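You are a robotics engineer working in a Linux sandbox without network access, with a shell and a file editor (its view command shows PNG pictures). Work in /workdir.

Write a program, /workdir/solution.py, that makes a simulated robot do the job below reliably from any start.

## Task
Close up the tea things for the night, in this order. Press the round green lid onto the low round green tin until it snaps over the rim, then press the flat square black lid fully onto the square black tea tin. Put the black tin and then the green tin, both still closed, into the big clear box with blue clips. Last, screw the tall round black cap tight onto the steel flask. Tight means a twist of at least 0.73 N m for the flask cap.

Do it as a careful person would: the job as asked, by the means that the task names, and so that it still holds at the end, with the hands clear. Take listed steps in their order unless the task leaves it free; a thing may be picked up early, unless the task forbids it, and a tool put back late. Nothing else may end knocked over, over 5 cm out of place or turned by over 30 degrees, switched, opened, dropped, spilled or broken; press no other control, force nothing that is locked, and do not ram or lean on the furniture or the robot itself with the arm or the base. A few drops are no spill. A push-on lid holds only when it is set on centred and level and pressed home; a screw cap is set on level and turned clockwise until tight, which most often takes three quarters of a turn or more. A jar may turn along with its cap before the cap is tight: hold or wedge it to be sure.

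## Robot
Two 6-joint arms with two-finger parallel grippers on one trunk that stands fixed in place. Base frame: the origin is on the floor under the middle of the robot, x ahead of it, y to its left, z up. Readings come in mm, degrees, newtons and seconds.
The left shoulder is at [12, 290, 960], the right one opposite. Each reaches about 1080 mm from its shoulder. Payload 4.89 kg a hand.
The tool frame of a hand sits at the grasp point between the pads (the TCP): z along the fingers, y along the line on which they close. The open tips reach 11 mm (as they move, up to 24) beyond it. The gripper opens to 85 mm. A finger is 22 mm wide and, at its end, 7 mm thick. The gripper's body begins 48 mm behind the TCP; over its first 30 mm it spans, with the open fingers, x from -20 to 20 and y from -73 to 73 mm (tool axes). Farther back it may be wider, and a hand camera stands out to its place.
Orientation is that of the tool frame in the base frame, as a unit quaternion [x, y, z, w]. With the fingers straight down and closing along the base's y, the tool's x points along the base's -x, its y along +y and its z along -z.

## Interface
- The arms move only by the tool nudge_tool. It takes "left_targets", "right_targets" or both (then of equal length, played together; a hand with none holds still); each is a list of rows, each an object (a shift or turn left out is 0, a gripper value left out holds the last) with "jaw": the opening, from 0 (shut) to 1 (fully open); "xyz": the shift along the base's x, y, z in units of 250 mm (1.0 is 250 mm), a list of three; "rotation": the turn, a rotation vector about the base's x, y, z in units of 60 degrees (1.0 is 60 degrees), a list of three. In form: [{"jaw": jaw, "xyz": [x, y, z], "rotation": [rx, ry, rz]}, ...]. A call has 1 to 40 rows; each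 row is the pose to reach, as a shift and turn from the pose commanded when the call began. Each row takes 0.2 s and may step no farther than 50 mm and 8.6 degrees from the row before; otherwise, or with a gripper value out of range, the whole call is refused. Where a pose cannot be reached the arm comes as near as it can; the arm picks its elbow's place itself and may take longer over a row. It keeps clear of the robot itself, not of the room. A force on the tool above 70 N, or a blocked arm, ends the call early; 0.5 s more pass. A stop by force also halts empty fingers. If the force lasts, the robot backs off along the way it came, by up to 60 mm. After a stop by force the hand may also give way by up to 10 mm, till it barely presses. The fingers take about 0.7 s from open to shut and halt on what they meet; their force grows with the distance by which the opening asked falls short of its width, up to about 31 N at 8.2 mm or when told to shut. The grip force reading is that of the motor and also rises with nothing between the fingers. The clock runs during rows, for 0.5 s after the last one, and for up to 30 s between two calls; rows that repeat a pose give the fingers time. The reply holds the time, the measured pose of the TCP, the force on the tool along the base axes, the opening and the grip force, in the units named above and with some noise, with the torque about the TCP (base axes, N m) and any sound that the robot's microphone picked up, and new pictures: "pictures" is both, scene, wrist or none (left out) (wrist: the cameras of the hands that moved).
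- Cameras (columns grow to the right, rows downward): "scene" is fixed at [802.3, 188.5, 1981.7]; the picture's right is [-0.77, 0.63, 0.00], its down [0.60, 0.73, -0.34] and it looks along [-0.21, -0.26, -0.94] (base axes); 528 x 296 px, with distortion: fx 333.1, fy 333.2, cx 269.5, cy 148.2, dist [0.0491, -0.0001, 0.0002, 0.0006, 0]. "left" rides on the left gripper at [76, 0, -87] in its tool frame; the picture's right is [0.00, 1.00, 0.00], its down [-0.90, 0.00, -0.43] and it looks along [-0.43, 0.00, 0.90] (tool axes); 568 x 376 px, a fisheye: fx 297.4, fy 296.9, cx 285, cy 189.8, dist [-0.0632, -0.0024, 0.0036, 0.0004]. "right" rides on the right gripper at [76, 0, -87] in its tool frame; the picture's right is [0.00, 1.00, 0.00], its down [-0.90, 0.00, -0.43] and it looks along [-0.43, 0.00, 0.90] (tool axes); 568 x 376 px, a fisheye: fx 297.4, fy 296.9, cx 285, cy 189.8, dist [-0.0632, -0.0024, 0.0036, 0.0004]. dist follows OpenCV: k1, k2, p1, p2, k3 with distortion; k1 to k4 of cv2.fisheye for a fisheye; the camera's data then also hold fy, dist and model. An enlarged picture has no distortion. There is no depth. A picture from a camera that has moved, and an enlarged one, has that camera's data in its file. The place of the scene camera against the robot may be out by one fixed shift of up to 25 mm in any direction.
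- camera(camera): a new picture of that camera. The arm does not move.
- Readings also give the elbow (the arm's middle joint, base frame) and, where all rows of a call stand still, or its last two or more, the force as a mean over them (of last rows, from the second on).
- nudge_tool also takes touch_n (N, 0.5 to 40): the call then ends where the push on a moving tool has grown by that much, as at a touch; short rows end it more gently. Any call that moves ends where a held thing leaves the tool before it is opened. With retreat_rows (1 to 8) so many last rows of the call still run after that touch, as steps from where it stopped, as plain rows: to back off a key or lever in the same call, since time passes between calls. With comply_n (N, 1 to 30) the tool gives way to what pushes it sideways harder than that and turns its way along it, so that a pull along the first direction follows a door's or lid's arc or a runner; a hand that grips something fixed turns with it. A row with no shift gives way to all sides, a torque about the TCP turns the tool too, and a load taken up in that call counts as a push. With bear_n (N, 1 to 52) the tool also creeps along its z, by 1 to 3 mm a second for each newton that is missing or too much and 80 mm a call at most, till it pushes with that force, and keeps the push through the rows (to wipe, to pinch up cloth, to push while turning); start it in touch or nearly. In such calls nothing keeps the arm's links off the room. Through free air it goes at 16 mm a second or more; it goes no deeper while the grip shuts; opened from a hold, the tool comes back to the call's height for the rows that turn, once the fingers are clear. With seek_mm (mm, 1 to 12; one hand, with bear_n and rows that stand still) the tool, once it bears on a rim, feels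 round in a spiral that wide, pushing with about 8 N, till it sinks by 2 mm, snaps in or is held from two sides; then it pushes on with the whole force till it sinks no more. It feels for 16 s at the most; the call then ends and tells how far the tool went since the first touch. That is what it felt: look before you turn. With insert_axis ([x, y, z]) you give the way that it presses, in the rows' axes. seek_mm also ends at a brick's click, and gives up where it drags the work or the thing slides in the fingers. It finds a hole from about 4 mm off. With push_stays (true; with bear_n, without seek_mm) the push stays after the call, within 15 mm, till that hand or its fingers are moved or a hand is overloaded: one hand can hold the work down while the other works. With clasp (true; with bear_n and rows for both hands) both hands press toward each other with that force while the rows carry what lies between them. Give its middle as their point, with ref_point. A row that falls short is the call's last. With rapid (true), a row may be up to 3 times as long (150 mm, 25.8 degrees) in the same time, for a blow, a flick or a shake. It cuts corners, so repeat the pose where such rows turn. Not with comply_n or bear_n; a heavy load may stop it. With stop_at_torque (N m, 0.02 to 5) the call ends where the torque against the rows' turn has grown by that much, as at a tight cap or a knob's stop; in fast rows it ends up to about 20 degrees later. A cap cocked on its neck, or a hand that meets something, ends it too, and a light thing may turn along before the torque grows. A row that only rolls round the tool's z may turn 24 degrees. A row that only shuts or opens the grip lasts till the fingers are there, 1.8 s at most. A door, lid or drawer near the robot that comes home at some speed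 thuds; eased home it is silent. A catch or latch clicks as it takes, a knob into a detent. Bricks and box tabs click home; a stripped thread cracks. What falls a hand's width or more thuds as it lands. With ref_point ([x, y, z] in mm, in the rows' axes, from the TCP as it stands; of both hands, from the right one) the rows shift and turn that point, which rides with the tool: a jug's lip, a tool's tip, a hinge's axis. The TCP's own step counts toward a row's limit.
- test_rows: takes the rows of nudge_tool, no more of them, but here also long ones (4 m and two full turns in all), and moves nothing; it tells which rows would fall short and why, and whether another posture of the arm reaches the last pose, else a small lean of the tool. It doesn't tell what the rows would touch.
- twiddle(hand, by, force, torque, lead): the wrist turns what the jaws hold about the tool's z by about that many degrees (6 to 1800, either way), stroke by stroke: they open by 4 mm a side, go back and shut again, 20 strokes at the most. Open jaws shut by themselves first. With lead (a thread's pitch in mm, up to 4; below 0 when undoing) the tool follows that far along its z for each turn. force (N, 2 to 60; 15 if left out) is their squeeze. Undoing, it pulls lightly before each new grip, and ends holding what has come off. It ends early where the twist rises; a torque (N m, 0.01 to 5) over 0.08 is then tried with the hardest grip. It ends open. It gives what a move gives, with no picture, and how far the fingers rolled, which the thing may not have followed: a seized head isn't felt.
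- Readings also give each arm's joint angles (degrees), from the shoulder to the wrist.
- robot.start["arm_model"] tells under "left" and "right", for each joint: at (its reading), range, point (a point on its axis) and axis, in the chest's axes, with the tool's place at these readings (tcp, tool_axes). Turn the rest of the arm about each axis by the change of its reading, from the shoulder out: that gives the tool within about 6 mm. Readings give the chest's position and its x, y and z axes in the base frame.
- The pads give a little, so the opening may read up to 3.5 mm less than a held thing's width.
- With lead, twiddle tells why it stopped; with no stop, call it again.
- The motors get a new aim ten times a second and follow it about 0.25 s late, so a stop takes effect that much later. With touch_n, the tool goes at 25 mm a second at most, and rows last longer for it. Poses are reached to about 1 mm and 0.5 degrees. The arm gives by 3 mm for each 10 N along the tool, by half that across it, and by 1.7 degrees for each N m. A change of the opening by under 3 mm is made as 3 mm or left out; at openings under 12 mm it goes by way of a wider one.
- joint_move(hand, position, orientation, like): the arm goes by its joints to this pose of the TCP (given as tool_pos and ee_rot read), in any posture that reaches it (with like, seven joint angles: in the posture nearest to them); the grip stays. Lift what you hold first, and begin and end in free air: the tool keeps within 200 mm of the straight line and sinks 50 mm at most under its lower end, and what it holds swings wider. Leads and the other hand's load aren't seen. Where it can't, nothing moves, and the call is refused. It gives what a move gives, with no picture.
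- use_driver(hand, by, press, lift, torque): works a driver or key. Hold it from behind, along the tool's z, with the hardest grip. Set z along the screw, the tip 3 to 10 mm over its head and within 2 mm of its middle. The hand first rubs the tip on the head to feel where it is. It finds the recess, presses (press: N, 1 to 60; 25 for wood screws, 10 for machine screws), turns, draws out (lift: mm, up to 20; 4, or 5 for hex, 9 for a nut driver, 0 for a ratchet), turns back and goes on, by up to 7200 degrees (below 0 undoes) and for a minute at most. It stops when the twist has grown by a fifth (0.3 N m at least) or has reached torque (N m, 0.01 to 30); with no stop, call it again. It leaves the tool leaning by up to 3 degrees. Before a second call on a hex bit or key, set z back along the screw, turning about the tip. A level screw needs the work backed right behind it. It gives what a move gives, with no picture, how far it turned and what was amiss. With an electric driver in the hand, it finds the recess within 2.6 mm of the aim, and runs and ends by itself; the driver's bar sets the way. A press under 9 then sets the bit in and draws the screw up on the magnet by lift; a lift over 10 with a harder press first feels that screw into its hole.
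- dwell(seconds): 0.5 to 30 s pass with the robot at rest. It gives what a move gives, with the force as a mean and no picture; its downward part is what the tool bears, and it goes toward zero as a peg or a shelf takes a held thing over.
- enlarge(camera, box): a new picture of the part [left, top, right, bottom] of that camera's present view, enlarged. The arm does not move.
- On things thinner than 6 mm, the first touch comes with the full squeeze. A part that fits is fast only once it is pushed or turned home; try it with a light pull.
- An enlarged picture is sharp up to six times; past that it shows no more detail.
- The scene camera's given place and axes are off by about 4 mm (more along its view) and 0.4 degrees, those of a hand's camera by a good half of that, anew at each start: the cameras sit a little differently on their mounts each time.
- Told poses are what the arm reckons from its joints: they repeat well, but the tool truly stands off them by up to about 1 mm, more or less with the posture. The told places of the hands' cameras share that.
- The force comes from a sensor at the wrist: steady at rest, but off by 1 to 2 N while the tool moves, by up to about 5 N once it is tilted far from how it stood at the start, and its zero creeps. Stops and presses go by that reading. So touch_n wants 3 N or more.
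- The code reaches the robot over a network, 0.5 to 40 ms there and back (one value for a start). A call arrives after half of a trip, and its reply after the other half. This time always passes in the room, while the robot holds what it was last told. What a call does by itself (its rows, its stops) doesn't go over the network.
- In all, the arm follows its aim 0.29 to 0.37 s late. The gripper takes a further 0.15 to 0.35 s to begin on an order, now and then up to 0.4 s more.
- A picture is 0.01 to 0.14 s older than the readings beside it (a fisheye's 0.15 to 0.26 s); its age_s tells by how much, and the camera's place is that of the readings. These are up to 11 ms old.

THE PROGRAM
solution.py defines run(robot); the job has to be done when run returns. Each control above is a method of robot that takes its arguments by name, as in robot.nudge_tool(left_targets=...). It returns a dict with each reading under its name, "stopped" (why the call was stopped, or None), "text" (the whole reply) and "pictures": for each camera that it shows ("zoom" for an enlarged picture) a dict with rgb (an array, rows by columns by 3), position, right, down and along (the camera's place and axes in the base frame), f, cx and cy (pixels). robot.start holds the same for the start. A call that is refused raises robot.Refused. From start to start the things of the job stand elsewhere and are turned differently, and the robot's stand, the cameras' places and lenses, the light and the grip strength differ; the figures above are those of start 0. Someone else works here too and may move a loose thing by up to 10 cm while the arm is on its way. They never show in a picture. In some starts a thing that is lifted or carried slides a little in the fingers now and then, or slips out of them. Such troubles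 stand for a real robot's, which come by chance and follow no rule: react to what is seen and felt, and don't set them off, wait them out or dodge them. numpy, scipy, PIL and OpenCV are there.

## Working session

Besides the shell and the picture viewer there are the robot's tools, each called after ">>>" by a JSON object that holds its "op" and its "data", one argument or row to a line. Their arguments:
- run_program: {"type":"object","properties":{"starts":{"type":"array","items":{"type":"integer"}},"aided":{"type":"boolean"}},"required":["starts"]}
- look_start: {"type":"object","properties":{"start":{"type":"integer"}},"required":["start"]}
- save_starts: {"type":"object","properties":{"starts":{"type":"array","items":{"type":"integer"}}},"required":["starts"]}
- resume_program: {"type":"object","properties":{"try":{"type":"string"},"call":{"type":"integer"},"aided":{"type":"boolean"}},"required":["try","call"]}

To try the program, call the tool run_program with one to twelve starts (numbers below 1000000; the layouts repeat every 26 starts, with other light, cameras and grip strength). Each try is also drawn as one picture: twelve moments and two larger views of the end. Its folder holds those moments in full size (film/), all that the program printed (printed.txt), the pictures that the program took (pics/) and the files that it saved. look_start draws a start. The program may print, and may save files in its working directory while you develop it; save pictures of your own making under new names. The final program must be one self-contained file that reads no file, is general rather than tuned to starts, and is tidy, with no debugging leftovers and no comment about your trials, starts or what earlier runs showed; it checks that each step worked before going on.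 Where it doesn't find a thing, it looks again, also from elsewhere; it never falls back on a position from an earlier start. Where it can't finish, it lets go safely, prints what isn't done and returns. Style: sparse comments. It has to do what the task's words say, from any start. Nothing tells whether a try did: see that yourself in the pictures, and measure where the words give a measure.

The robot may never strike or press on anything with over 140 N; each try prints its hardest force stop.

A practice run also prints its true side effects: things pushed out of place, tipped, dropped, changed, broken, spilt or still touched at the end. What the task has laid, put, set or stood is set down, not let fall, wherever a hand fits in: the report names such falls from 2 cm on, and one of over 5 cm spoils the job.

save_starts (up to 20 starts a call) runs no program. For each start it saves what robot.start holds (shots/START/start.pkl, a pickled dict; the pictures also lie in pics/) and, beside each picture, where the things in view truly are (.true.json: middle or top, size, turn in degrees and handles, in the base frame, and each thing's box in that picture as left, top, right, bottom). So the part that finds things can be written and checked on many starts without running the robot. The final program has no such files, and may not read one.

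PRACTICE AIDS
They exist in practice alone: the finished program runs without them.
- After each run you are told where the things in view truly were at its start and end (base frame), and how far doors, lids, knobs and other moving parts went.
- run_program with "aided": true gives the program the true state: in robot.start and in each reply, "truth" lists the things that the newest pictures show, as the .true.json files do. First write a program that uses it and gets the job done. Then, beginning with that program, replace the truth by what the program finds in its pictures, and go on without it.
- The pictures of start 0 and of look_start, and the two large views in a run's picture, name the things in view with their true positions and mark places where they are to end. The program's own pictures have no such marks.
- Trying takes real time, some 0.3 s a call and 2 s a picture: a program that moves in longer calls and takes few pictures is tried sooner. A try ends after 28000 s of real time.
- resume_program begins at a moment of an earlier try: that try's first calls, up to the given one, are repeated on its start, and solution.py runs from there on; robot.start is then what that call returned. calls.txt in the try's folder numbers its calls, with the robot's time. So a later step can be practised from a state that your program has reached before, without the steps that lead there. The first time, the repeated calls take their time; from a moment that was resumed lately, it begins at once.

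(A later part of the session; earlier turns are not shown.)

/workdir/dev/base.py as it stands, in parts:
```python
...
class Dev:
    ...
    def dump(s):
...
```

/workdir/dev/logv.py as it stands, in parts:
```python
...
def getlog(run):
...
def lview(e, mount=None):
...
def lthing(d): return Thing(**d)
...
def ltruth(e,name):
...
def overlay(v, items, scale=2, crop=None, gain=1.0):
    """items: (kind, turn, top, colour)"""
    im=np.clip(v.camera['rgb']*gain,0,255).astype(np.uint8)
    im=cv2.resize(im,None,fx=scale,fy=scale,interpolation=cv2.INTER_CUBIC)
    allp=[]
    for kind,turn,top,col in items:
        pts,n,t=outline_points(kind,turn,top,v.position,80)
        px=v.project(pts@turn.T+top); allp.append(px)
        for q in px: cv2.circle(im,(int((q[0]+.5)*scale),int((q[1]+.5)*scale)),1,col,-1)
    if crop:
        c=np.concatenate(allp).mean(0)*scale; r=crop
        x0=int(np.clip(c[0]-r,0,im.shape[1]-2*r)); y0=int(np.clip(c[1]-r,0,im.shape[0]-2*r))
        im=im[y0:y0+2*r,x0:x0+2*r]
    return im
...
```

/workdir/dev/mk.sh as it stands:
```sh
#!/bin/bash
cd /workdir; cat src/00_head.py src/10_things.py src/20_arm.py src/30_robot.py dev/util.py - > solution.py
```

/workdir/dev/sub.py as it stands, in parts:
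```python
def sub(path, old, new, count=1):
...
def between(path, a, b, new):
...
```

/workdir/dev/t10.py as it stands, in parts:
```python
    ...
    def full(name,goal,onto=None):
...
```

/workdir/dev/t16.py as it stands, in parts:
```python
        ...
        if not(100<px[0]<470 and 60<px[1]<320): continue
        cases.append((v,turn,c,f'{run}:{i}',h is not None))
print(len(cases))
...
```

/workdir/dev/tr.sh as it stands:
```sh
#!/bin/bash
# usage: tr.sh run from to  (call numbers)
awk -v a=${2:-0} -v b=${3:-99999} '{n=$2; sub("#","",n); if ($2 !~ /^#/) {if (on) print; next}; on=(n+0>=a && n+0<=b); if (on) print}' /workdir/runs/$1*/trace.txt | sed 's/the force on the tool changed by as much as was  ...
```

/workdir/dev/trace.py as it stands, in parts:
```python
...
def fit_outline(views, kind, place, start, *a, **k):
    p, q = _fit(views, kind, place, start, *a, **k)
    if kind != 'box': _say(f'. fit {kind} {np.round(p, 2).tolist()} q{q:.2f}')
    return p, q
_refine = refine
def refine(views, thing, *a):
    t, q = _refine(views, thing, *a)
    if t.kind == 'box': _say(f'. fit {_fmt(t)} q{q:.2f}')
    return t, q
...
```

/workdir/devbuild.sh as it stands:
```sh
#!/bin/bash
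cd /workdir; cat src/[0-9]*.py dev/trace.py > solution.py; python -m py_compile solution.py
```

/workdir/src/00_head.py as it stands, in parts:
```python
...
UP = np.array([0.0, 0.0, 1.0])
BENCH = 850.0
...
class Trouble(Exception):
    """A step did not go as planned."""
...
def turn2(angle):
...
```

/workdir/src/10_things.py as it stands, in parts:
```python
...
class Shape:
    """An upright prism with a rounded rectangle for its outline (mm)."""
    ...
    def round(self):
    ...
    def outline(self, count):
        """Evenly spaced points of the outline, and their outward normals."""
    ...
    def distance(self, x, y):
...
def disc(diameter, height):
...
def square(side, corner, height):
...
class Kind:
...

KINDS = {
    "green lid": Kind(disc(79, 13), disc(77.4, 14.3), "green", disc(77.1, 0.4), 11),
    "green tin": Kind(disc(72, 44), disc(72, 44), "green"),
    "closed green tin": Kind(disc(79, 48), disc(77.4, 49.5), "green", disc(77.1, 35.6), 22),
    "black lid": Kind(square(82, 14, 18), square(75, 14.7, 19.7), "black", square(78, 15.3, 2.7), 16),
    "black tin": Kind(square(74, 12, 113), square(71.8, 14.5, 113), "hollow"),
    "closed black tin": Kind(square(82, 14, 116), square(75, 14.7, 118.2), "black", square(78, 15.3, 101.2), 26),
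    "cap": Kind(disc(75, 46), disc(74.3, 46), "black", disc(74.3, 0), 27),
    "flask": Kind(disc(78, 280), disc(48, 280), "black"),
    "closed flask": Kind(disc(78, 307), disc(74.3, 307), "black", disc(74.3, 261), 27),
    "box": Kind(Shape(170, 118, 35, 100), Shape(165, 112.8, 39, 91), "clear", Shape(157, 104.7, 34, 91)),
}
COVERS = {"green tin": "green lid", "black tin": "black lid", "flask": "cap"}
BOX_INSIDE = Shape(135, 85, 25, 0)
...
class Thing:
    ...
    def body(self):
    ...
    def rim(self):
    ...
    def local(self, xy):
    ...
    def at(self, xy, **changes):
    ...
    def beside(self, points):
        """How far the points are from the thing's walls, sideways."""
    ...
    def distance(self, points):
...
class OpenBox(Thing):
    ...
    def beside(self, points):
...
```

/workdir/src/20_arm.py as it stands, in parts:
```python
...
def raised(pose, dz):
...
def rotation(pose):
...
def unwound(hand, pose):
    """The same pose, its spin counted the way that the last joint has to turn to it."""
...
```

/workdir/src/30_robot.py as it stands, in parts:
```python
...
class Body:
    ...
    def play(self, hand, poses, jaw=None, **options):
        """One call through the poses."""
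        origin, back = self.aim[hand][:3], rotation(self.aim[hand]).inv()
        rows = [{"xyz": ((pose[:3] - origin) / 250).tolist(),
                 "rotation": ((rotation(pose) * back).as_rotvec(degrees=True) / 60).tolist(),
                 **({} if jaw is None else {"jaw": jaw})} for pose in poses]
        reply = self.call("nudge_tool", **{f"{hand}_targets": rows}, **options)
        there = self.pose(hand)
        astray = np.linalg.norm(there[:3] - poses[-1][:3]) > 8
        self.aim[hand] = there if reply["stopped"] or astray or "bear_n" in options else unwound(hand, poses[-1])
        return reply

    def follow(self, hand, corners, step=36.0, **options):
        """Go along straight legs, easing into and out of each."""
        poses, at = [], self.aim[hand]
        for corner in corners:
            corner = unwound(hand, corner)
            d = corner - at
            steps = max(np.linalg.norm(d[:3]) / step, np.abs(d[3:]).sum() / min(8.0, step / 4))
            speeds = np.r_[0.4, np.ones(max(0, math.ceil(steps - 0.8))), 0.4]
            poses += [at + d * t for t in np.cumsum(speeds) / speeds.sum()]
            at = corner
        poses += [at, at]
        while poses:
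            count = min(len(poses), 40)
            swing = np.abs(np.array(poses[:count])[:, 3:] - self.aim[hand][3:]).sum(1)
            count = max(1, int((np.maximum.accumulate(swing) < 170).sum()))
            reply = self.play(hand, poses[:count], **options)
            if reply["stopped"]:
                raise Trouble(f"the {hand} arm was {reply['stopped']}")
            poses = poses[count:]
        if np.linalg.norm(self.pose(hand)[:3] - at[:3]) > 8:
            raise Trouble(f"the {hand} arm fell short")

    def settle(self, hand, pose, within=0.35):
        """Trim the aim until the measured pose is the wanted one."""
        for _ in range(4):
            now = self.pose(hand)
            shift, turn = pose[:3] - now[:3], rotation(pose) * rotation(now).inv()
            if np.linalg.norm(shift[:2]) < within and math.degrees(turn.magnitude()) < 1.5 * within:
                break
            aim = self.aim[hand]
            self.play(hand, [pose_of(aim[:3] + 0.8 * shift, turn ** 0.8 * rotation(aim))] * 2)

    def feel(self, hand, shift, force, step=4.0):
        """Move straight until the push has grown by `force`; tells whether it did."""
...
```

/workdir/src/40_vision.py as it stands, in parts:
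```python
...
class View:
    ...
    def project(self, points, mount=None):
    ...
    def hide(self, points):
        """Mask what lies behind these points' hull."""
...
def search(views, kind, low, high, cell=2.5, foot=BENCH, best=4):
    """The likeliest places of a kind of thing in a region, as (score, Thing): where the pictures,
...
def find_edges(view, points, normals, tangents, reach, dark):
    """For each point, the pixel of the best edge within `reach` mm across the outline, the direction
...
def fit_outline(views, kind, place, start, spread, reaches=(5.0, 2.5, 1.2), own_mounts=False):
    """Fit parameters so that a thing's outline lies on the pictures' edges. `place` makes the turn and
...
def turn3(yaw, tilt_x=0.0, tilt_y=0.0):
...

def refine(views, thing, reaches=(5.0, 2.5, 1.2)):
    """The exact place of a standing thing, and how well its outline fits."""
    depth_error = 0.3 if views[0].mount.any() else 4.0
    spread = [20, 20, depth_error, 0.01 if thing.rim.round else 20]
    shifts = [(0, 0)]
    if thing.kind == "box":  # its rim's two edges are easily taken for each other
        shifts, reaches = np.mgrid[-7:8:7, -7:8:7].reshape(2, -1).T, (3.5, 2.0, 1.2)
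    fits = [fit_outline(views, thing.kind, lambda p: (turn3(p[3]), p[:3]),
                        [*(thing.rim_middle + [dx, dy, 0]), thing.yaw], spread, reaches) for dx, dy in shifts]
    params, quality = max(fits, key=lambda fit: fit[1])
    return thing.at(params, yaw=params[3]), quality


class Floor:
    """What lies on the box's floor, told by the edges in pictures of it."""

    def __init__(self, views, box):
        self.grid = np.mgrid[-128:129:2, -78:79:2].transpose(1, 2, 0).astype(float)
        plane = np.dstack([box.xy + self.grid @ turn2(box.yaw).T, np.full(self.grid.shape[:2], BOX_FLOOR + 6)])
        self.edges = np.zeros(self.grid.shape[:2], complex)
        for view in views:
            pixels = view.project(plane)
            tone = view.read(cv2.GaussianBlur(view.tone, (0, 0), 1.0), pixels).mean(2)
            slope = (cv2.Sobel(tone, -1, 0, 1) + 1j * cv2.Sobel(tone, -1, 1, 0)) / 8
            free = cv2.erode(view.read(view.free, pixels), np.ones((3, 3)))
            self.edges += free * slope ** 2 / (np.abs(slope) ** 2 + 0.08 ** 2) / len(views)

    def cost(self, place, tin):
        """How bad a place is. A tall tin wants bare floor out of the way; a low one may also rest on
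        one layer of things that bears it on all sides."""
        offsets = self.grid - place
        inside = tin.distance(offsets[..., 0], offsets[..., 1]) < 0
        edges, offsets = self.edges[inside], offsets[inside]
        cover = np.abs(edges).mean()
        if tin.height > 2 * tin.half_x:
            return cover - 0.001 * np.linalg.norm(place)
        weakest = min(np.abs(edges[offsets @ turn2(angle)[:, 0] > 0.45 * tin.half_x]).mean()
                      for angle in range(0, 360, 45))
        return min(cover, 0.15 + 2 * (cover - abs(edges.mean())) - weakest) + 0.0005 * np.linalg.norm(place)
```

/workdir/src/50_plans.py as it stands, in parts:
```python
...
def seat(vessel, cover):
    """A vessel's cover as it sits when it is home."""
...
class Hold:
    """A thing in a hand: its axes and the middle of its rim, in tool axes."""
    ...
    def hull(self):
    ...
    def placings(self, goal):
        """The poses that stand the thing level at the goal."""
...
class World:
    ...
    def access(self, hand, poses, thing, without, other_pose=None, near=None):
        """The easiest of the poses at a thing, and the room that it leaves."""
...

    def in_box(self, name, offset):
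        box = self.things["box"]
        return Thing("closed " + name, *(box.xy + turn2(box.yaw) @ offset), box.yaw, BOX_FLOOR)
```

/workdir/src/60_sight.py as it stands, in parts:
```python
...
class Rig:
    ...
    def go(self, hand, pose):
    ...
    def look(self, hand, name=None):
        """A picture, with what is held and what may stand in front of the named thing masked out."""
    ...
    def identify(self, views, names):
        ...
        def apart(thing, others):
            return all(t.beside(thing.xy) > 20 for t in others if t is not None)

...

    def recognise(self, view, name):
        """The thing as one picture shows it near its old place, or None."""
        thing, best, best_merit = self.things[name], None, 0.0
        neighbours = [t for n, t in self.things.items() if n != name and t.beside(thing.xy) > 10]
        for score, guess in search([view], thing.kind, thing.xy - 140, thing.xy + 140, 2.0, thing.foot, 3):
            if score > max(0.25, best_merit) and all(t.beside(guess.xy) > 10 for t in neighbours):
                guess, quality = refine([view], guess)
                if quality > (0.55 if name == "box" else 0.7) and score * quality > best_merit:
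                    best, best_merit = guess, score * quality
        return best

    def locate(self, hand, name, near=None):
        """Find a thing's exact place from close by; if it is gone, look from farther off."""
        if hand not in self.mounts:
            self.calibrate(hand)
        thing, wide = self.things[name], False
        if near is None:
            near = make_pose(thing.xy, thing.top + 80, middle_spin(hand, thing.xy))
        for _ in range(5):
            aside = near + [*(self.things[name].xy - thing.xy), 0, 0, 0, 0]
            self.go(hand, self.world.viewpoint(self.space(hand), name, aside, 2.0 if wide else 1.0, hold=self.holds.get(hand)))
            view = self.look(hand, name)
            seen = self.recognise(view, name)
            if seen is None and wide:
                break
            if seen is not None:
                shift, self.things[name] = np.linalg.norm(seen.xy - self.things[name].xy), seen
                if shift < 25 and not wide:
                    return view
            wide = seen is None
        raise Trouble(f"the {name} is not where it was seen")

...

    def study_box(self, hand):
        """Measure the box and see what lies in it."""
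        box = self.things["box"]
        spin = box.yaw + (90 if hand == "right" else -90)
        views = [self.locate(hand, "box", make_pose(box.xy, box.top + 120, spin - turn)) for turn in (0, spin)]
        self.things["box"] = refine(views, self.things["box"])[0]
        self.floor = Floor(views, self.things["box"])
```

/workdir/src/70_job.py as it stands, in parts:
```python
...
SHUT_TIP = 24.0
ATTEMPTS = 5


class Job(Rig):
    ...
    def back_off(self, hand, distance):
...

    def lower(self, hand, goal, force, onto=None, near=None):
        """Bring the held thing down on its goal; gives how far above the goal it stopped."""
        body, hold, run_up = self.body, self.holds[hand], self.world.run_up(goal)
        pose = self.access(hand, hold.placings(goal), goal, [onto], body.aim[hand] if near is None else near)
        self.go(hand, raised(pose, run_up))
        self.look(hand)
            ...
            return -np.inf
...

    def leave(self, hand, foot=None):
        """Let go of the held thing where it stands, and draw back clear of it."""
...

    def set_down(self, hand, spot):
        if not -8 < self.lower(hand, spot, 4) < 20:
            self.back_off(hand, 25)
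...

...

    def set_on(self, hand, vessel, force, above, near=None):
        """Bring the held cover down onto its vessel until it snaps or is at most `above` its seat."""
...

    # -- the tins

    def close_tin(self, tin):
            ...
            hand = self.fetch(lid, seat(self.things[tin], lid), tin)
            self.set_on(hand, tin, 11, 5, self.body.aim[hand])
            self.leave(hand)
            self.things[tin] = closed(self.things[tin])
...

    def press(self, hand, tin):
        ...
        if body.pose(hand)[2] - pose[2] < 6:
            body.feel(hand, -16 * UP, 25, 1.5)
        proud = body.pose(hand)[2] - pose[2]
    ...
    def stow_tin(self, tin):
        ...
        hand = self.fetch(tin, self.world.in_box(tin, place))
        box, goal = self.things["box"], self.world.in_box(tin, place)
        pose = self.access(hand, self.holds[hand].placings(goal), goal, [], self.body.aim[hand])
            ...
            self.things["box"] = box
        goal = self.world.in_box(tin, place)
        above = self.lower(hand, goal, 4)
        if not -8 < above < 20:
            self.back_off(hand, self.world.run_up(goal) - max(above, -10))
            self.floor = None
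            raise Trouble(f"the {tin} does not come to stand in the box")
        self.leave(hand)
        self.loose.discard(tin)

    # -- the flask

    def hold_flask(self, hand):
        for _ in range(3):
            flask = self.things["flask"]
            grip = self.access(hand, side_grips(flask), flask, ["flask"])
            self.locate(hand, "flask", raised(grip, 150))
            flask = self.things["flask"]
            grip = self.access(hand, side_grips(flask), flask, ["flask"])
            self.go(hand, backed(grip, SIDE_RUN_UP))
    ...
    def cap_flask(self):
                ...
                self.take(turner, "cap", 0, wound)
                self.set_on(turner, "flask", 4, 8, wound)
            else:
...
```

```bash
cd /workdir; W=170 dev/tr.sh 017_start8 138 150; echo;  W=170 dev/tr.sh 017_start13 96 135
```

```text
 265.6 #139 . pic31 left at [912.7, 119.3, 1039.3, 138.7, -12.3, 0.1] green tin[838.0, 195.0, 872.0]y107.0t0 black tin[944.0, 92.0, 906.0]y-71.0t0 green lid[838.0, 195.0,
 265.6 #139 . fit closed black tin [943.82, 92.93, 968.22, 18.4] q1.00
 265.6 #139 recognise View black tin -> closed black tin(943.8,92.9,y18.4,f850.0)
 265.6 #139 press left black tin
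 273.3 #141 . left [944.4, 92.6, 1012.9, 18.5, 23.5, 0.3] w0.0 g27.9 F[0.7, -0.6, 1.1] Mz0.04 
 276.1 #142 . left [944.3, 92.9, 993.5, 18.5, 23.5, 0.3] w0.0 g26.0 F[0.8, -0.5, 2.1] Mz0.07 row 11: TOUCH
 279.0 #143 . left [943.5, 92.7, 991.7, 18.8, 24.4, -0.2] w0.0 g26.1 F[1.6, -0.1, 21.6] Mz0.07 snap 
Trouble: the left arm fell short.
 280.7 #144 make_safe 
 282.9 #145 . left [943.9, 92.9, 997.0, 18.5, 23.7, 0.2] w85.2 g0.1 F[2.3, -0.5, 0.9] Mz0.07 
Not done: closing the black tin, putting the black tin into the box, putting the green tin into the box, screwing the cap onto the flask.
cpu 15s pictures 32

 188.4 #97 . pic21 right at [708.9, -46.2, 973.8, -73.1, -0.2, 0.0] cap[700.0, -20.0, 873.0]y-90.0t0
 188.4 #97 . fit cap [700.05, -19.57, 0.0, -0.07, -0.12, 0.06, -1.81, 0.18, -0.52] q0.97
 194.0 #99 . pic22 right at [747.9, -268.6, 1143.9, 89.8, 0.2, 0.3] box[746.0, -250.0, 900.0]y-90.0t0
 194.0 #99 . fit box(748.3,-249.0,y0.1,f850.0) q0.87
 194.0 #99 recognise View box -> box(748.3,-249.0,y0.1,f850.0)
 199.1 #101 . pic23 right at [728.5, -249.0, 1143.9, -0.2, -0.2, 0.1] box[746.0, -250.0, 900.0]y-90.0t0
 199.1 #101 . fit box(748.2,-249.7,y-0.4,f850.0) q0.84
 199.1 #101 recognise View box -> box(748.2,-249.7,y-0.4,f850.0)
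 199.1 #101 . fit box(748.2,-249.5,y-0.3,f850.0) q0.84
 199.1 #101 box_spot black tin Floor -> [-88.0, 45.0]
 199.1 #101 fetch black tin closed black tin(660.4,-204.2,y-0.3,f853.7)
 205.0 #102 take left black tin 12
 205.0 #102 grip_from_above left black tin 12 None
 209.5 #104 . pic24 left at [836.0, 292.2, 1044.9, -13.1, -0.1, -0.2] black tin[811.0, 298.0, 906.0]y-73.0t0 black lid[811.0, 298.0, 957.0]y-163.0t0
 209.5 #104 . fit closed black tin [811.39, 298.15, 968.12, 16.9] q0.97
 209.5 #104 recognise View black tin -> closed black tin(811.4,298.1,y16.9,f850.0)
 209.5 #104 grasp left black tin [811.6, 297.3, 953.0, -73.1, 12.0, 0.0] 38 4
 214.9 #107 weight left -> 0.36
 217.4 #108 . left [811.8, 296.8, 953.3, -73.5, 12.2, -0.1] w85.2 g0.0 F[0.6, 1.1, -0.2] Mz-0.02 
 219.6 #109 . left [811.7, 296.9, 953.7, -73.5, 12.2, -0.1] w81.6 g27.6 F[0.7, 1.0, 2.4] Mz-0.03 
 219.6 #109 grasp -> True
 219.6 #109 lift left black tin 30
 222.6 #111 weight left -> 3.45
 222.6 #111 lift -> True
 222.6 #111 fetch -> left
 232.6 #114 . pic25 left at [721.5, -144.8, 1190.5, -75.7, 24.1, -0.4] black tin[724.0, -154.0, 1144.0]y-75.0t12 black lid[722.0, -143.0, 1194.0]y-165.0t12 cap[700.0, -20
 232.6 #114 . fit closed black tin [-0.2, -0.0, 0.0, -0.01] q0.80
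 232.6 #114 . fit closed black tin [9.53, 0.0, -0.0, -0.11] q0.25
 232.6 #114 . fit closed black tin [9.56, -0.0, -0.0, -0.11] q0.24
 232.6 #114 . fit box(748.7,-242.3,y-0.1,f850.0) q0.74
 232.6 #114 . fit box(649.4,-242.2,y-0.1,f850.0) q0.37
 232.6 #114 . fit box(675.2,-242.3,y0.0,f850.0) q0.37
 232.6 #114 recognise View box -> box(748.7,-242.3,y-0.1,f850.0)
 232.6 #114 lower left closed black tin(660.4,-204.2,y-0.3,f853.7) 4
 236.8 #116 . pic26 left at [660.1, -205.2, 1067.4, -90.6, 12.4, -0.3] black tin[660.0, -204.0, 1020.0]y-90.0t0 black lid[660.0, -204.0, 1071.0]y180.0t0 box[746.0, -250.0
 236.8 #116 . fit closed black tin [0.33, -0.0, 0.0, 0.01] q0.88
 236.8 #116 . fit closed black tin [4.35, -0.0, -0.0, 0.02] q0.37
 236.8 #116 . fit closed black tin [10.06, -0.0, 0.0, -0.12] q0.26
 243.4 #119 . left [660.5, -205.9, 971.5, -90.6, 12.4, -0.3] w81.6 g27.7 F[1.1, 1.7, -2.7] Mz-0.05 
 246.4 #120 . left [660.0, -205.4, 958.2, -90.6, 12.3, -0.3] w81.6 g28.2 F[0.6, 1.4, -2.4] Mz-0.03 row 12: TOUCH
 246.4 #120 lower -> 0.80
 246.4 #120 leave left
 247.9 #121 . left [660.0, -205.4, 958.2, -90.6, 12.3, -0.3] w85.2 g0.0 F[0.9, 1.4, -0.1] Mz-0.04 
 249.7 #122 stow_tin green tin
 249.7 #122 box_spot green tin Floor -> [8.0, -24.0]
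 249.7 #122 fetch green tin closed green tin(756.1,-273.6,y-0.3,f853.7)
 255.6 #123 take right green tin 24
 255.6 #123 grip_from_above right green tin 24 None
 261.9 #125 . pic27 right at [522.4, 376.1, 959.7, -60.0, -24.2, -0.1] green tin[495.0, 424.0, 872.0]y-113.0t0 green lid[495.0, 424.0, 891.0]y-85.0t0
 261.9 #125 . fit closed green tin [496.67, 424.32, 899.42, -0.0] q0.56
 261.9 #125 recognise View green tin -> None
 264.2 #127 . pic28 right at [557.0, 317.2, 1109.8, -60.4, -36.2, -0.2] green tin[495.0, 424.0, 872.0]y-113.0t0 green lid[495.0, 424.0, 891.0]y-85.0t0
 264.2 #127 . fit closed green tin [497.65, 422.22, 899.49, -0.0] q0.78
 264.2 #127 recognise View green tin -> closed green tin(497.7,422.2,y-0.0,f850.0)
 266.5 #129 . pic29 right at [525.3, 374.2, 960.1, -60.2, -24.2, 0.0] green tin[495.0, 424.0, 872.0]y-113.0t0 green lid[495.0, 424.0, 891.0]y-85.0t0
 266.5 #129 . fit closed green tin [496.48, 423.92, 899.43, -0.0] q0.50
 266.5 #129 recognise View green tin -> None
 268.8 #131 . pic30 right at [559.8, 315.1, 1109.6, -60.3, -36.0, -0.3] green tin[495.0, 424.0, 872.0]y-113.0t0 green lid[495.0, 424.0, 891.0]y-85.0t0
 268.8 #131 . fit closed green tin [497.67, 421.88, 899.49, -0.0] q0.73
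 268.8 #131 recognise View green tin -> closed green tin(497.7,421.9,y-0.0,f850.0)
 271.1 #133 . pic31 right at [525.7, 373.5, 960.2, -60.2, -24.3, -0.0] green tin[495.0, 424.0, 872.0]y-113.0t0 green lid[495.0, 424.0, 891.0]y-85.0t0
 271.1 #133 . fit closed green tin [496.4, 424.15, 899.44, -0.0] q0.48
 271.1 #133 recognise View green tin -> None
Trouble: the green tin is not where it was seen.
 271.1 #133 make_safe 
 277.4 #134 survey (box,cap,flask,green tin)
```

```bash
cd /workdir/dev && cat > ba.py <<'EOF'
from logv import *
from scipy.sparse import lil_matrix
runs=sys.argv[1:]
cases=[]; cams={}; objs={}
for run in runs:
    L=getlog(run); start=run.split('start')[-1]; prev=None
    for i,e in enumerate(L):
        h=e['hold']; v=None
        if h is not None and prev!=h['origin']: base=h; prev=h['origin']
        for name in ('green lid','green tin','black lid','black tin','cap','flask'):
            t=ltruth(e,name)
            if t is None: continue
            c=np.array(t['centre']); kind=name
            if name in COVERS:
                cv=ltruth(e,COVERS[name])
                if cv is not None and np.linalg.norm(np.array(cv['centre'][:2])-c[:2])<10: continue
            held=h is not None and (h['name']==name or COVERS.get(h['name'])==name)
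            if held:
                turn=rotation(e['pose']).as_matrix()@base['turn']
                if abs(np.degrees(np.arccos(min(1,turn[2,2])))-t['tilt'])>1.2: continue
                key=(run,i,name)
            else:
                if t['tilt']>0: continue
                turn=turn3(t['yaw']); key=(run,name,tuple(c))
                if c[2]<880 or name in COVERS: c[2]=850+KINDS[name].body.height/2
            top=c+turn[:,2]*KINDS[name].body.height/2
            if np.linalg.norm(top-e['pic']['position'])>(330 if not held else 200): continue
            v=v or lview(e)
            px=v.project(top)
            if not(70<px[0]<500 and 40<px[1]<320) or v.position[2]<top[2]+20: continue
            vv=copy.copy(v); vv.free=v.free.copy()
            if h is not None and not held:
                H=Hold.__new__(Hold); H.origin=lthing(h['origin']); H.turn=h['turn']; H.middle=h['middle']
                vv.hide(e['pose'][:3]+rotation(e['pose']).apply(H.hull()))
            if not vv.free[int(px[1]),int(px[0])]: continue
            cam=cams.setdefault((start,e['hand']),len(cams)); ob=objs.setdefault(key,len(objs))
            cases.append(dict(v=vv,turn=turn,top=top,kind=name,cam=cam,ob=ob,tag=f'{run}:{i}',held=held,ground=(c[2]<880 or name in COVERS) and not held,m0=e['mount']))
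kinds=sorted({c['kind'] for c in cases})
print(len(cases),{k:sum(c['kind']==k for c in cases) for k in kinds})
def g0(k):
    s=KINDS[k]; hem=s.hem or s.rim
    return [2*s.rim.half_x,s.rim.corner,s.rim.height-s.body.height,2*hem.half_x,hem.corner,hem.height-s.body.height]
G=np.array([g0(k) for k in kinds]); M=np.zeros((len(cams),6)); O=np.zeros((len(objs),4)); P=np.zeros((len(cases),3))
for c in cases:
    if c['m0'] is not None and c['m0'].any(): M[c['cam']]=c['m0']
N=100
def pts(c,g,o,p,mask=None):
    k=KINDS[c['kind']]
    sh=(lambda d,r:disc(d,0)) if k.rim.round else (lambda d,r:square(d,r,0))
    a,n=sh(g[0],g[1]).outline(N); a=np.c_[a,np.full(N,g[2])]; n=np.c_[n,np.zeros(N)]
    turn=c['turn']@turn3(o[3]); top=c['top']+o[:3]+p
    if k.hem is not None:
        b=np.c_[sh(g[3],g[4]).outline(N)[0],np.full(N,g[5])]; eye=(c['v'].position-top)@turn
        if mask is None: mask=((eye-a)*n).sum(1)>-eye[2]*(g[3]-g[0])/2/(g[2]-g[5])
        a[mask]=b[mask]
    return a@turn.T+top,n@turn.T,np.cross(UP,n)@turn.T,mask
def split(x):
    a,b,c=np.cumsum([G.size,M.size,O.size])
    return x[:a].reshape(G.shape),x[a:b].reshape(M.shape),x[b:c].reshape(O.shape),x[c:].reshape(P.shape)
x=np.r_[G.ravel(),M.ravel(),O.ravel(),P.ravel()]; x0=np.r_[G.ravel(),np.zeros(x.size-G.size)]
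So=np.tile([.3,.3,.35,.4],(len(objs),1))
for c in cases:
    if c['ground']: So[c['ob'],2]=0.02
S=np.r_[np.full(G.size,3.),np.tile([.25,.25,.25,2,2,3.5],len(cams)),So.ravel(),np.full(P.size,0.35)]
for reach in (4,2,1.2,1):
    g,m,o,p=split(x)
    for j,c in enumerate(cases):
        c['v'].mount=m[c['cam']]
        a,n,t,c['mask']=pts(c,g[kinds.index(c['kind'])],o[c['ob']],p[j])
        c['e']=find_edges(c['v'],a,n,t,reach,KINDS[c['kind']].colour=='black')
    def miss(j,g,m,o,p):
        c=cases[j]; a=pts(c,g,o,p,c['mask'])[0]; ed,ac,w,_=c['e']
        return ((c['v'].project(a,m)-ed)*ac).sum(1)*w
    for it in range(2):
        g,m,o,p=split(x); H=np.diag(1/S**2); b=-(x-x0)/S**2
        ig,im,io,ip=split(np.arange(x.size))
        for j,c in enumerate(cases):
            k=kinds.index(c['kind']); idx=np.r_[ig[k],im[c['cam']],io[c['ob']],ip[j]]; y=x[idx]
            f=lambda y:miss(j,y[:6],y[6:12],y[12:16],y[16:])
            r=f(y); J=np.array([(f(y+d)-r)/1e-3 for d in np.eye(19)*1e-3]).T
            w=0.25**2/(1+(r/(0.6*reach))**2)
            H[np.ix_(idx,idx)]+=J.T@(J*w[:,None]); b[idx]-=J.T@(r*w)
        x=x+np.linalg.solve(H,b)
g,m,o,p=split(x); sd=split(np.sqrt(np.diag(np.linalg.inv(H))))
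for k,row,s in zip(kinds,g,sd[0]): print(k,row+[0,0,KINDS[k].body.height]*2,s)
for k,i in cams.items(): print(k,m[i],sd[1][i])
print('per picture',p.mean(0),p.std(0),'per object',o.mean(0),o.std(0))
rms=np.array([np.sqrt((miss(j,g[kinds.index(c['kind'])],m[c['cam']],o[c['ob']],p[j])**2).mean()) for j,c in enumerate(cases)])
print({k:round(float(np.mean([r for r,c in zip(rms,cases) if c['kind']==k])),2) for k in kinds})
pickle.dump(dict(cams={k:m[i] for k,i in cams.items()}),open('/tmp/ba.pkl','wb'))
EOF
time python ba.py 015_start0 016_start0 016_start3 016_start8 016_start13 017_start0 017_start3 017_start8 017_start13; grep -h "fit .*\[[-0-9. ]*,[-0-9. ]*,[-0-9. ]*,[-0-9. ]*,[-0-9. ]*,.*\] q" ../runs/01[67]*/trace.txt | cut -c14-
```

```text
273 {'black lid': 132, 'black tin': 34, 'cap': 12, 'flask': 4, 'green lid': 64, 'green tin': 27}
black lid [74.84 14.73 17.62 77.25 15.31  1.17] [0.15 0.34 0.32 0.24 0.38 0.33]
black tin [ 70.64  13.95 112.83  71.8   14.5  113.  ] [0.2  0.55 0.34 3.   3.   3.  ]
cap [75.08 37.15 44.26 75.29 37.15 -0.07] [0.62 3.   1.16 0.85 3.   2.8 ]
flask [ 47.23  24.   279.42  48.    24.   280.  ] [0.47 3.   0.75 3.   3.   3.  ]
green lid [77.17 38.7  12.53 76.78 38.55 -0.59] [0.19 3.   0.41 0.3  3.   0.68]
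green tin [71.13 36.   43.45 72.   36.   44.  ] [0.2  3.   0.44 3.   3.   3.  ]
('0', 'left') [-0.09 -0.19 -0.01 -0.81 -1.64 -3.37] [0.1  0.11 0.11 0.34 0.33 0.35]
('0', 'right') [-0.06 -0.06 -0.14 -0.89 -1.04  4.27] [0.1  0.15 0.15 0.44 0.37 0.42]
('3', 'left') [-0.25 -0.21 -0.14  0.12  1.31 -4.48] [0.1  0.11 0.09 0.33 0.37 0.36]
('8', 'left') [ 0.01 -0.13 -0.03 -0.76  0.43  5.22] [0.1  0.13 0.1  0.39 0.37 0.37]
('13', 'left') [ 0.1  -0.03  0.16  1.09 -0.25 -2.54] [0.07 0.1  0.09 0.3  0.28 0.34]
('13', 'right') [-0.05 -0.08 -0.1  -1.57  0.85  0.05] [0.18 0.18 0.23 0.64 0.67 0.68]
('3', 'right') [-0.06 -0.02 -0.01 -0.51  0.78 -0.95] [0.21 0.2  0.24 0.75 0.86 1.09]
per picture [-0.    0.03 -0.  ] [0.06 0.06 0.05] per object [-0.    0.03 -0.    0.  ] [0.06 0.06 0.06 0.01]
{'black lid': 0.57, 'black tin': 0.56, 'cap': 0.38, 'flask': 0.29, 'green lid': 0.47, 'green tin': 0.61}
         . fit green tin [563.36, 86.37, 0.0, 0.1, -0.06, -0.04, -1.37, -1.43, -1.45] q0.93
     . fit closed green tin [563.88, 87.18, 0.0, 0.07, -0.02, 0.02, -1.17, -1.48, 6.57] q0.98
         . fit black lid [600.28, 370.24, -0.2, 0.08, -0.01, 0.01, 0.84, -1.42, 0.25] q0.92
     . fit cap [700.13, -19.48, 0.0, -0.08, -0.04, 0.08, -2.09, 0.03, -0.65] q0.98
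         . fit black lid [600.52, 321.0, -0.03, 0.03, -0.06, -0.03, -1.32, 0.9, -1.06] q0.80
         . fit black lid [650.35, 270.21, 0.19, 0.02, -0.08, -0.01, -1.22, -0.73, 7.3] q0.79
         . fit green tin [563.43, 86.4, 0.0, 0.09, -0.13, -0.03, -1.24, -1.54, -1.4] q0.91
     . fit closed green tin [563.74, 86.69, 0.0, -0.04, -0.0, 0.03, -1.39, -2.24, 6.31] q0.92
         . fit black lid [600.58, 370.15, -0.09, 0.03, 0.1, 0.07, 0.59, -1.58, -0.15] q0.97
     . fit cap [700.05, -19.57, 0.0, -0.07, -0.12, 0.06, -1.81, 0.18, -0.52] q0.97
         . fit black lid [600.69, 320.73, 0.03, -0.03, -0.07, -0.02, -1.2, 0.79, -1.5] q0.93
     . fit cap [700.11, -69.57, 0.0, -0.14, -0.05, 0.09, -0.56, 0.1, -1.43] q0.98
         . fit black lid [650.34, 270.19, 0.35, 0.02, -0.0, -0.02, -1.42, -0.5, 7.11] q0.89
real	0m15.543s
user	0m14.180s
sys	0m1.638s
```

```bash
cd /workdir/dev && sed -i 's/w=0.25\*\*2/w=0.8**2/' ba.py && python ba.py 015_start0 016_start0 016_start3 016_start8 016_start13 017_start0 017_start3 017_start8 017_start13
```

```text
273 {'black lid': 132, 'black tin': 34, 'cap': 12, 'flask': 4, 'green lid': 64, 'green tin': 27}
black lid [74.78 14.76 17.1  77.28 15.57  1.01] [0.06 0.1  0.2  0.09 0.12 0.21]
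black tin [ 70.61  13.88 112.09  71.8   14.5  113.  ] [0.09 0.18 0.22 3.   3.   3.  ]
cap [74.65 37.15 44.43 74.91 37.15 -0.53] [0.33 3.   0.75 0.46 3.   1.97]
flask [ 47.14  24.   278.74  48.    24.   280.  ] [0.17 3.   0.51 3.   3.   3.  ]
green lid [77.06 38.7  12.02 76.54 38.55 -1.01] [0.09 3.   0.26 0.12 3.   0.33]
green tin [70.96 36.   43.56 72.   36.   44.  ] [0.11 3.   0.28 3.   3.   3.  ]
('0', 'left') [-0.1  -0.23  0.02 -0.73 -1.43 -4.09] [0.06 0.07 0.07 0.2  0.21 0.21]
('0', 'right') [-0.21 -0.06 -0.27 -0.9  -1.23  3.43] [0.06 0.09 0.08 0.25 0.22 0.22]
('3', 'left') [-0.31 -0.3  -0.11  0.11  1.28 -5.17] [0.06 0.06 0.05 0.18 0.22 0.21]
('8', 'left') [ 0.03 -0.18 -0.01 -0.66  0.69  4.59] [0.05 0.07 0.06 0.23 0.23 0.21]
('13', 'left') [ 0.01 -0.06  0.13  1.13 -0.27 -3.23] [0.04 0.05 0.06 0.17 0.17 0.21]
('13', 'right') [-0.1  -0.08 -0.11 -1.66  0.75 -0.85] [0.13 0.13 0.21 0.46 0.5  0.39]
('3', 'right') [-0.06 -0.03 -0.   -0.52  0.96 -1.94] [0.17 0.17 0.23 0.62 0.69 0.53]
per picture [-0.    0.1  -0.01] [0.2  0.19 0.16] per object [-0.    0.11  0.01 -0.  ] [0.16 0.16 0.16 0.08]
{'black lid': 0.43, 'black tin': 0.47, 'cap': 0.27, 'flask': 0.26, 'green lid': 0.37, 'green tin': 0.46}
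```

```bash
cd /workdir/dev && python - <<'EOF'
from sub import *
between('src/10_things.py','KINDS = {','    "box"','''KINDS = {
    "green lid": Kind(disc(79, 13), disc(77.1, 12.3), "green", disc(76.6, -0.7), 11),
    "green tin": Kind(disc(72, 44), disc(71.1, 43.6), "green"),
    "closed green tin": Kind(disc(79, 48), disc(77.1, 47.2), "green", disc(76.6, 34.2), 22),
    "black lid": Kind(square(82, 14, 18), square(74.8, 14.8, 17.4), "black", square(77.3, 15.5, 1.1), 16),
    "black tin": Kind(square(74, 12, 113), square(70.6, 13.9, 112.4), "hollow"),
    "closed black tin": Kind(square(82, 14, 116), square(74.8, 14.8, 115.8), "black", square(77.3, 15.5, 99.5), 26),
    "cap": Kind(disc(75, 46), disc(74.8, 44.4), "black", disc(75, 0), 27),
    "flask": Kind(disc(78, 280), disc(47.2, 279), "black"),
    "closed flask": Kind(disc(78, 307), disc(74.8, 305.4), "black", disc(75, 261), 27),
''')
sub('src/10_things.py','Shape(165, 112.8, 39, 91), "clear", Shape(157, 104.7, 34, 91))','Shape(165, 112.8, 39, 89.5), "clear", Shape(157, 104.7, 34, 89.5))')
# refine: free depth as a second chance
between('src/40_vision.py','def refine(','class Floor','''def refine(views, thing, reaches=(5.0, 2.5, 1.2), depth_error=0.3):
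    """The exact place of a standing thing, and how well its outline fits."""
    spread = [20, 20, depth_error, 0.01 if thing.rim.round else 20]
    shifts = [(0, 0)]
    if thing.kind == "box":  # its rim's two edges are easily taken for each other
        shifts, reaches = np.mgrid[-7:8:7, -7:8:7].reshape(2, -1).T, (3.5, 2.0, 1.2)
    fits = [fit_outline(views, thing.kind, lambda p: (turn3(p[3]), p[:3]),
                        [*(thing.rim_middle + [dx, dy, 0]), thing.yaw], spread, reaches) for dx, dy in shifts]
    params, quality = max(fits, key=lambda fit: fit[1])
    return thing.at(params, yaw=params[3], foot=params[2] - thing.rim.height), quality


''')
between('src/60_sight.py','    def recognise','    def locate','''    def recognise(self, view, name):
        """The thing as one picture shows it near its old place, or None."""
        thing, best, best_merit = self.things[name], None, 0.0
        neighbours = [t for n, t in self.things.items() if "box" not in (n, name) and t.beside(thing.xy) > 10]
        level_known = view.mount.any() and (name == "box" or thing.foot == BENCH and not self.world.boxed(thing))
        for score, guess in search([view], thing.kind, thing.xy - 140, thing.xy + 140, 2.0, thing.foot, 3):
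            if score > max(0.25, best_merit) and all(t.beside(guess.xy) > 10 for t in neighbours):
                guess, quality = refine([view], guess, depth_error=0.3 if level_known else 4.0)
                if quality > (0.6 if name == "box" else 0.7) and score * quality > best_merit:
                    best, best_merit = guess, score * quality
        return replace(best, foot=thing.foot) if best and (level_known or not view.mount.any()) else best

''')
sub('src/60_sight.py','''        self.things["box"] = refine(views, self.things["box"])[0]''','''        self.things["box"] = replace(refine(views, self.things["box"])[0], foot=BENCH)''')
sub('src/60_sight.py','''return all(t.beside(thing.xy) > 20 for t in others if t is not None)''','''return all(t.beside(thing.xy) > 20 for t in others if t and "box" not in (t.kind, thing.kind))''')
sub('src/50_plans.py','''    def in_box(self''','''    def boxed(self, thing):
        """Whether a thing is within the box's walls."""
        return "box" in self.things and BOX_INSIDE.distance(*self.things["box"].local(thing.xy)) < -15

    def in_box(self''')
sub('src/30_robot.py','''        there = self.pose(hand)
        astray = np.linalg.norm(there[:3] - poses[-1][:3]) > 8
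        self.aim[hand] = there if reply["stopped"] or astray or "bear_n" in options else unwound(hand, poses[-1])
''','''        self.aim[hand] = self.pose(hand) if reply["stopped"] or "bear_n" in options else unwound(hand, poses[-1])
''')
between('src/30_robot.py','        if np.linalg.norm(self.pose(hand)[:3] - at[:3]) > 8','    def settle','''        if np.linalg.norm(self.pose(hand)[:3] - at[:3]) > 8:
            self.aim[hand] = self.pose(hand)
            raise Trouble(f"the {hand} arm fell short")

''')
between('src/70_job.py','    def lower(','    def leave(','''    def hover(self, hand, goal, onto=None, near=None):
        """Bring the held thing over its goal; gives the pose that stands it there."""
        hold, run_up = self.holds[hand], self.world.run_up(goal)
        pose = self.access(hand, hold.placings(goal), goal, [onto], self.body.aim[hand] if near is None else near)
        self.go(hand, raised(pose, run_up))
        self.look(hand)
        pose = self.access(hand, hold.placings(goal), goal, [onto], pose)
        self.go(hand, raised(pose, run_up))
        return pose

    def lower(self, hand, pose):
        """Come down on a pose from above it; gives how far above it the hand was stopped."""
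        body = self.body
        body.settle(hand, np.r_[pose[:2], body.aim[hand][2], pose[3:]])
        for height, step in ((20, 5.0), (-12, 1.1)):
            drop = body.aim[hand][2] - pose[2] - height
            if drop > 5 and body.feel(hand, -drop * UP, 4, step):
                return body.pose(hand)[2] - pose[2]
        return -np.inf

''')
sub('src/70_job.py','self.lower(hand, spot, 4)','self.lower(hand, self.hover(hand, spot))')
between('src/70_job.py','    def set_on','    # -- the tins','''    def set_on(self, hand, vessel, above, near=None):
        """Bring the held cover down onto its vessel until it snaps or is at most `above` its seat.
        Where it catches on the rim, try a little to each side."""
        body, hold, snaps = self.body, self.holds[hand], self.body.snaps
        goal = seat(self.things[vessel], COVERS[vessel])
        self.locate(hand, vessel, raised(self.access(hand, hold.placings(goal), goal, [vessel], near), 90))
        goal = seat(self.things[vessel], COVERS[vessel])
        pose = self.hover(hand, goal, vessel, near)
        for aside in PROBES:
            if any(aside):
                body.follow(hand, [raised(body.aim[hand], 4)], 10)
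                pose = self.access(hand, hold.placings(goal), goal, [vessel], pose)
            proud = self.lower(hand, pose + np.r_[turn2(pose[3]) @ aside, 0, 0, 0, 0])
            if proud > above:
                self.look(hand)
                proud = hold.thing(body.pose(hand)).foot - goal.foot
            if body.snaps > snaps or -6 < proud <= above:
                return
            if proud < 0:
                break
        self.back_off(hand, 35)
        raise Trouble(f"the {COVERS[vessel]} does not go onto the {vessel}")

''')
sub('src/70_job.py','''self.set_on(hand, tin, 11, 5, self.body.aim[hand])
''','''self.set_on(hand, tin, 5, self.body.aim[hand])
            if self.body.snaps == snaps:
                self.body.feel(hand, -10 * UP, 10, 1.2)
''')
sub('src/70_job.py','self.set_on(turner, "flask", 4, 8, wound)','self.set_on(turner, "flask", 8, wound)')
sub('src/70_job.py','body.feel(hand, -16 * UP, 25, 1.5)','body.feel(hand, -24 * UP, 24, 1.5)')
sub('src/70_job.py','ATTEMPTS = 5\n','ATTEMPTS = 5\nPROBES = 1.3 * np.array([(0, 0), (-1, 0), (1, 0), (0, 1), (0, -1), (-1, 1), (1, -1), (1, 1), (-1, -1)])\n')
between('src/70_job.py','        box, goal = self.things["box"], self.world.in_box','    # -- the flask','''        goal = self.world.in_box(tin, place)
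        pose = self.access(hand, self.holds[hand].placings(goal), goal, [], self.body.aim[hand])
        self.go(hand, raised(pose, self.world.run_up(goal) + 30))
        self.follow_box(self.look(hand, "box"))
        goal = self.world.in_box(tin, place)
        above = self.lower(hand, self.hover(hand, goal))
        if not -8 < above < 20:
            self.back_off(hand, self.world.run_up(goal) - max(above, -10))
            self.floor = None
            raise Trouble(f"the {tin} does not come to stand in the box")
        self.leave(hand)
        self.follow_box(self.locate(hand, "box", self.body.aim[hand]))
        self.locate(hand, tin, self.body.aim[hand])
        if not self.world.boxed(self.things[tin]):
            raise Trouble(f"the {tin} is not in the box")
        self.loose.discard(tin)

''')
sub('src/70_job.py','''        self.follow_box(self.locate(hand, "box", self.body.aim[hand]))''','''        self.locate(hand, "box", self.body.aim[hand])''')
sub('src/60_sight.py','''    def study_box''','''    def follow_box(self, view):
        """Take the box's new place from a partial view of it, if it has clearly been moved."""
        box, seen = self.things["box"], self.recognise(view, "box")
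        if seen and np.linalg.norm(seen.xy - box.xy) > 12 and refine([view], box)[1] < 0.55:
            self.things["box"] = seen

    def study_box''')
sub('dev/trace.py',"def refine(views, thing, *a):\n    t, q = _refine(views, thing, *a)","def refine(views, thing, *a, **k):\n    t, q = _refine(views, thing, *a, **k)")
sub('dev/trace.py',"    if kind != 'box': _say","    if kind != 'box' and (q > 0.5 or start[0] == 0 or start[0] > 100): _say")
EOF
cd ..; ./devbuild.sh; sed -n '/def stow_tin/,/-- the flask/p' src/70_job.py
```

```text
    def stow_tin(self, tin):
        if self.floor is None:
            hand = min(HANDS, key=lambda h: np.linalg.norm(self.things["box"].xy - shoulder(h)))
            self.park(other(hand))
            self.study_box(hand)
        place = self.world.box_spot(tin, self.floor)
        hand = self.fetch(tin, self.world.in_box(tin, place))
        goal = self.world.in_box(tin, place)
        pose = self.access(hand, self.holds[hand].placings(goal), goal, [], self.body.aim[hand])
        self.go(hand, raised(pose, self.world.run_up(goal) + 30))
        self.follow_box(self.look(hand, "box"))
        goal = self.world.in_box(tin, place)
        above = self.lower(hand, self.hover(hand, goal))
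        if not -8 < above < 20:
            self.back_off(hand, self.world.run_up(goal) - max(above, -10))
            self.floor = None
            raise Trouble(f"the {tin} does not come to stand in the box")
        self.leave(hand)
        self.locate(hand, "box", self.body.aim[hand])
        self.locate(hand, tin, self.body.aim[hand])
        if not self.world.boxed(self.things[tin]):
            raise Trouble(f"the {tin} is not in the box")
        self.loose.discard(tin)

    # -- the flask
```

>>> {"op": "run_program", "data": {
  "starts": [0,3,8,13],
  "aided": true
}}

```text
start 0: the program ran to its end; ended at 481 s after 233 calls; force stops 0; side effects: flask tipped; flask was pushed out of place; picture: runs/018_start0/film.png
truly, at the start (base frame, mm): matcha tin middle [563.0, 86.0, 872.0], turned -176.0 degrees; tea tin middle [753.0, 196.0, 906.0], turned 65.0 degrees; clip box middle [796.0, -350.0, 900.0], turned -90.0 degrees; steel flask middle [939.0, -90.0, 990.0], turned 61.0 degrees
truly, at the end (base frame, mm): matcha tin middle [805.0, -373.0, 883.0], turned -101.0 degrees; tea tin middle [712.0, -305.0, 910.0], turned 90.0 degrees; clip box middle [796.0, -350.0, 900.0], turned -90.0 degrees; steel flask middle [619.0, 36.0, 889.0], turned 65.0 degrees
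truly, parts that move: left box clip turns from 0 (shut) to 198 (open) degrees: 196.7 at the start, 196.7 to 196.7 on the way, 196.7 at the end; middle bench drawer slides from 0 (shut) to 340 (open) mm: 0 at the start, 0 to 0 on the way, 0 at the end; right box clip turns from 0 (shut) to 198 (open) degrees: 196.7 at the start, 196.7 to 196.7 on the way, 196.7 at the end
[411s #208] Trouble: the cap can't be gripped.
[476s #232] Trouble: the flask is not where it was seen.
[481s #233] Not done: screwing the cap onto the flask.
[481s #233] cpu 26s pictures 47

start 3: the program ran to its end; ended at 424 s after 204 calls; force stops 0; side effects: flask was pushed out of place; flask/cap is still touched; picture: runs/018_start3/film.png
truly, at the start (base frame, mm): matcha tin middle [497.0, 200.0, 872.0], turned -100.0 degrees; tea tin middle [731.0, 336.0, 906.0], turned -26.0 degrees; clip box middle [746.0, -300.0, 900.0], turned -90.0 degrees; steel flask middle [994.0, 52.0, 990.0], turned -5.0 degrees
truly, at the end (base frame, mm): tea tin middle [661.0, -255.0, 910.0], turned -90.0 degrees; clip box middle [746.0, -300.0, 900.0], turned -90.0 degrees; steel flask middle [629.0, 46.0, 990.0], turned -16.0 degrees; flask cap middle [628.0, 45.0, 1134.0], turned 9.0 degrees; middle bench drawer middle [561.0, 15.0, 724.0], slid to 0.0 (shut 0.0, open 340.0); left box clip middle [750.0, -187.0, 922.0], turned to 196.7 degrees (shut 0.0, open 198.0); lid middle [661.0, -255.0, 961.0], turned 180.0 degrees
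truly, parts that move: left box clip turns from 0 (shut) to 198 (open) degrees: 196.7 at the start, 196.7 to 196.7 on the way, 196.7 at the end; right box clip turns from 0 (shut) to 198 (open) degrees: 196.7 at the start, 196.7 to 196.7 on the way, 196.7 at the end; middle bench drawer slides from 0 (shut) to 340 (open) mm: 0 at the start, 0 to 0 on the way, 0 at the end; left bench drawer slides from 0 (shut) to 340 (open) mm: 0 at the start, 0 to 0 on the way, 0 at the end
[420s #202] Trouble: the cap does not get tight.
[424s #204] Trouble: the right arm has no clear way.
[424s #204] The hands may not be clear: the right arm has no clear way.
[424s #204] Not done: screwing the cap onto the flask.
[424s #204] cpu 25s pictures 39

start 8: the program ran to its end; ended at 505 s after 233 calls; force stops 0; side effects: flask/cap is still touched; picture: runs/018_start8/film.png
truly, at the start (base frame, mm): matcha tin middle [837.0, 194.0, 872.0], turned 107.0 degrees; tea tin middle [944.0, 92.0, 906.0], turned -71.0 degrees; clip box middle [796.0, -350.0, 900.0], turned -90.0 degrees; steel flask middle [928.0, -121.0, 990.0], turned -121.0 degrees; lid middle [650.0, 270.0, 859.0], turned -90.0 degrees
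truly, at the end (base frame, mm): matcha tin middle [803.0, -373.0, 883.0], turned -73.0 degrees; tea tin middle [711.0, -305.0, 910.0], turned 0.0 degrees; clip box middle [796.0, -350.0, 900.0], turned -90.0 degrees; steel flask middle [659.0, -15.0, 990.0], turned -136.0 degrees; flask cap middle [658.0, -16.0, 1134.0], turned -12.0 degrees; middle bench drawer middle [611.0, -35.0, 724.0], slid to 0.0 (shut 0.0, open 340.0); left box clip middle [800.0, -237.0, 922.0], turned to 196.7 degrees (shut 0.0, open 198.0); lid middle [712.0, -305.0, 962.0], turned 0.0 degrees
truly, parts that move: left box clip turns from 0 (shut) to 198 (open) degrees: 196.7 at the start, 196.7 to 196.7 on the way, 196.7 at the end; middle bench drawer slides from 0 (shut) to 340 (open) mm: 0 at the start, 0 to 0 on the way, 0 at the end; right box clip turns from 0 (shut) to 198 (open) degrees: 196.7 at the start, 196.7 to 196.7 on the way, 196.7 at the end
[501s #231] Trouble: the cap does not get tight.
[505s #233] Trouble: the right arm has no clear way.
[505s #233] The hands may not be clear: the right arm has no clear way.
[505s #233] Not done: screwing the cap onto the flask.
[505s #233] cpu 31s pictures 41

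start 13: the program ran to its end; ended at 522 s after 244 calls; force stops 0; side effects: flask tipped; flask was pushed out of place; picture: runs/018_start13/film.png
truly, at the start (base frame, mm): matcha tin middle [494.0, 424.0, 872.0], turned -113.0 degrees; tea tin middle [811.0, 297.0, 906.0], turned -73.0 degrees; clip box middle [746.0, -250.0, 900.0], turned -90.0 degrees; steel flask middle [743.0, 185.0, 990.0], turned 64.0 degrees; matcha tin lid middle [550.0, 60.0, 856.0], turned -90.0 degrees
truly, at the end (base frame, mm): matcha tin middle [759.0, -273.0, 883.0], turned -8.0 degrees; tea tin middle [662.0, -205.0, 910.0], turned -90.0 degrees; clip box middle [746.0, -250.0, 900.0], turned -90.0 degrees; steel flask middle [549.0, 151.0, 889.0], turned 67.0 degrees
truly, parts that move: left box clip turns from 0 (shut) to 198 (open) degrees: 196.7 at the start, 196.7 to 196.7 on the way, 196.7 at the end; right box clip turns from 0 (shut) to 198 (open) degrees: 196.7 at the start, 196.7 to 196.7 on the way, 196.7 at the end; middle bench drawer slides from 0 (shut) to 340 (open) mm: 0 at the start, 0 to 0 on the way, 0 at the end; left bench drawer slides from 0 (shut) to 340 (open) mm: 0 at the start, 0 to 0 on the way, 0 at the end
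[397s #197] Trouble: the flask is not where it was seen.
[510s #242] Trouble: the flask is nowhere to be seen.
[522s #244] Not done: screwing the cap onto the flask.
[522s #244] cpu 34s pictures 55
```

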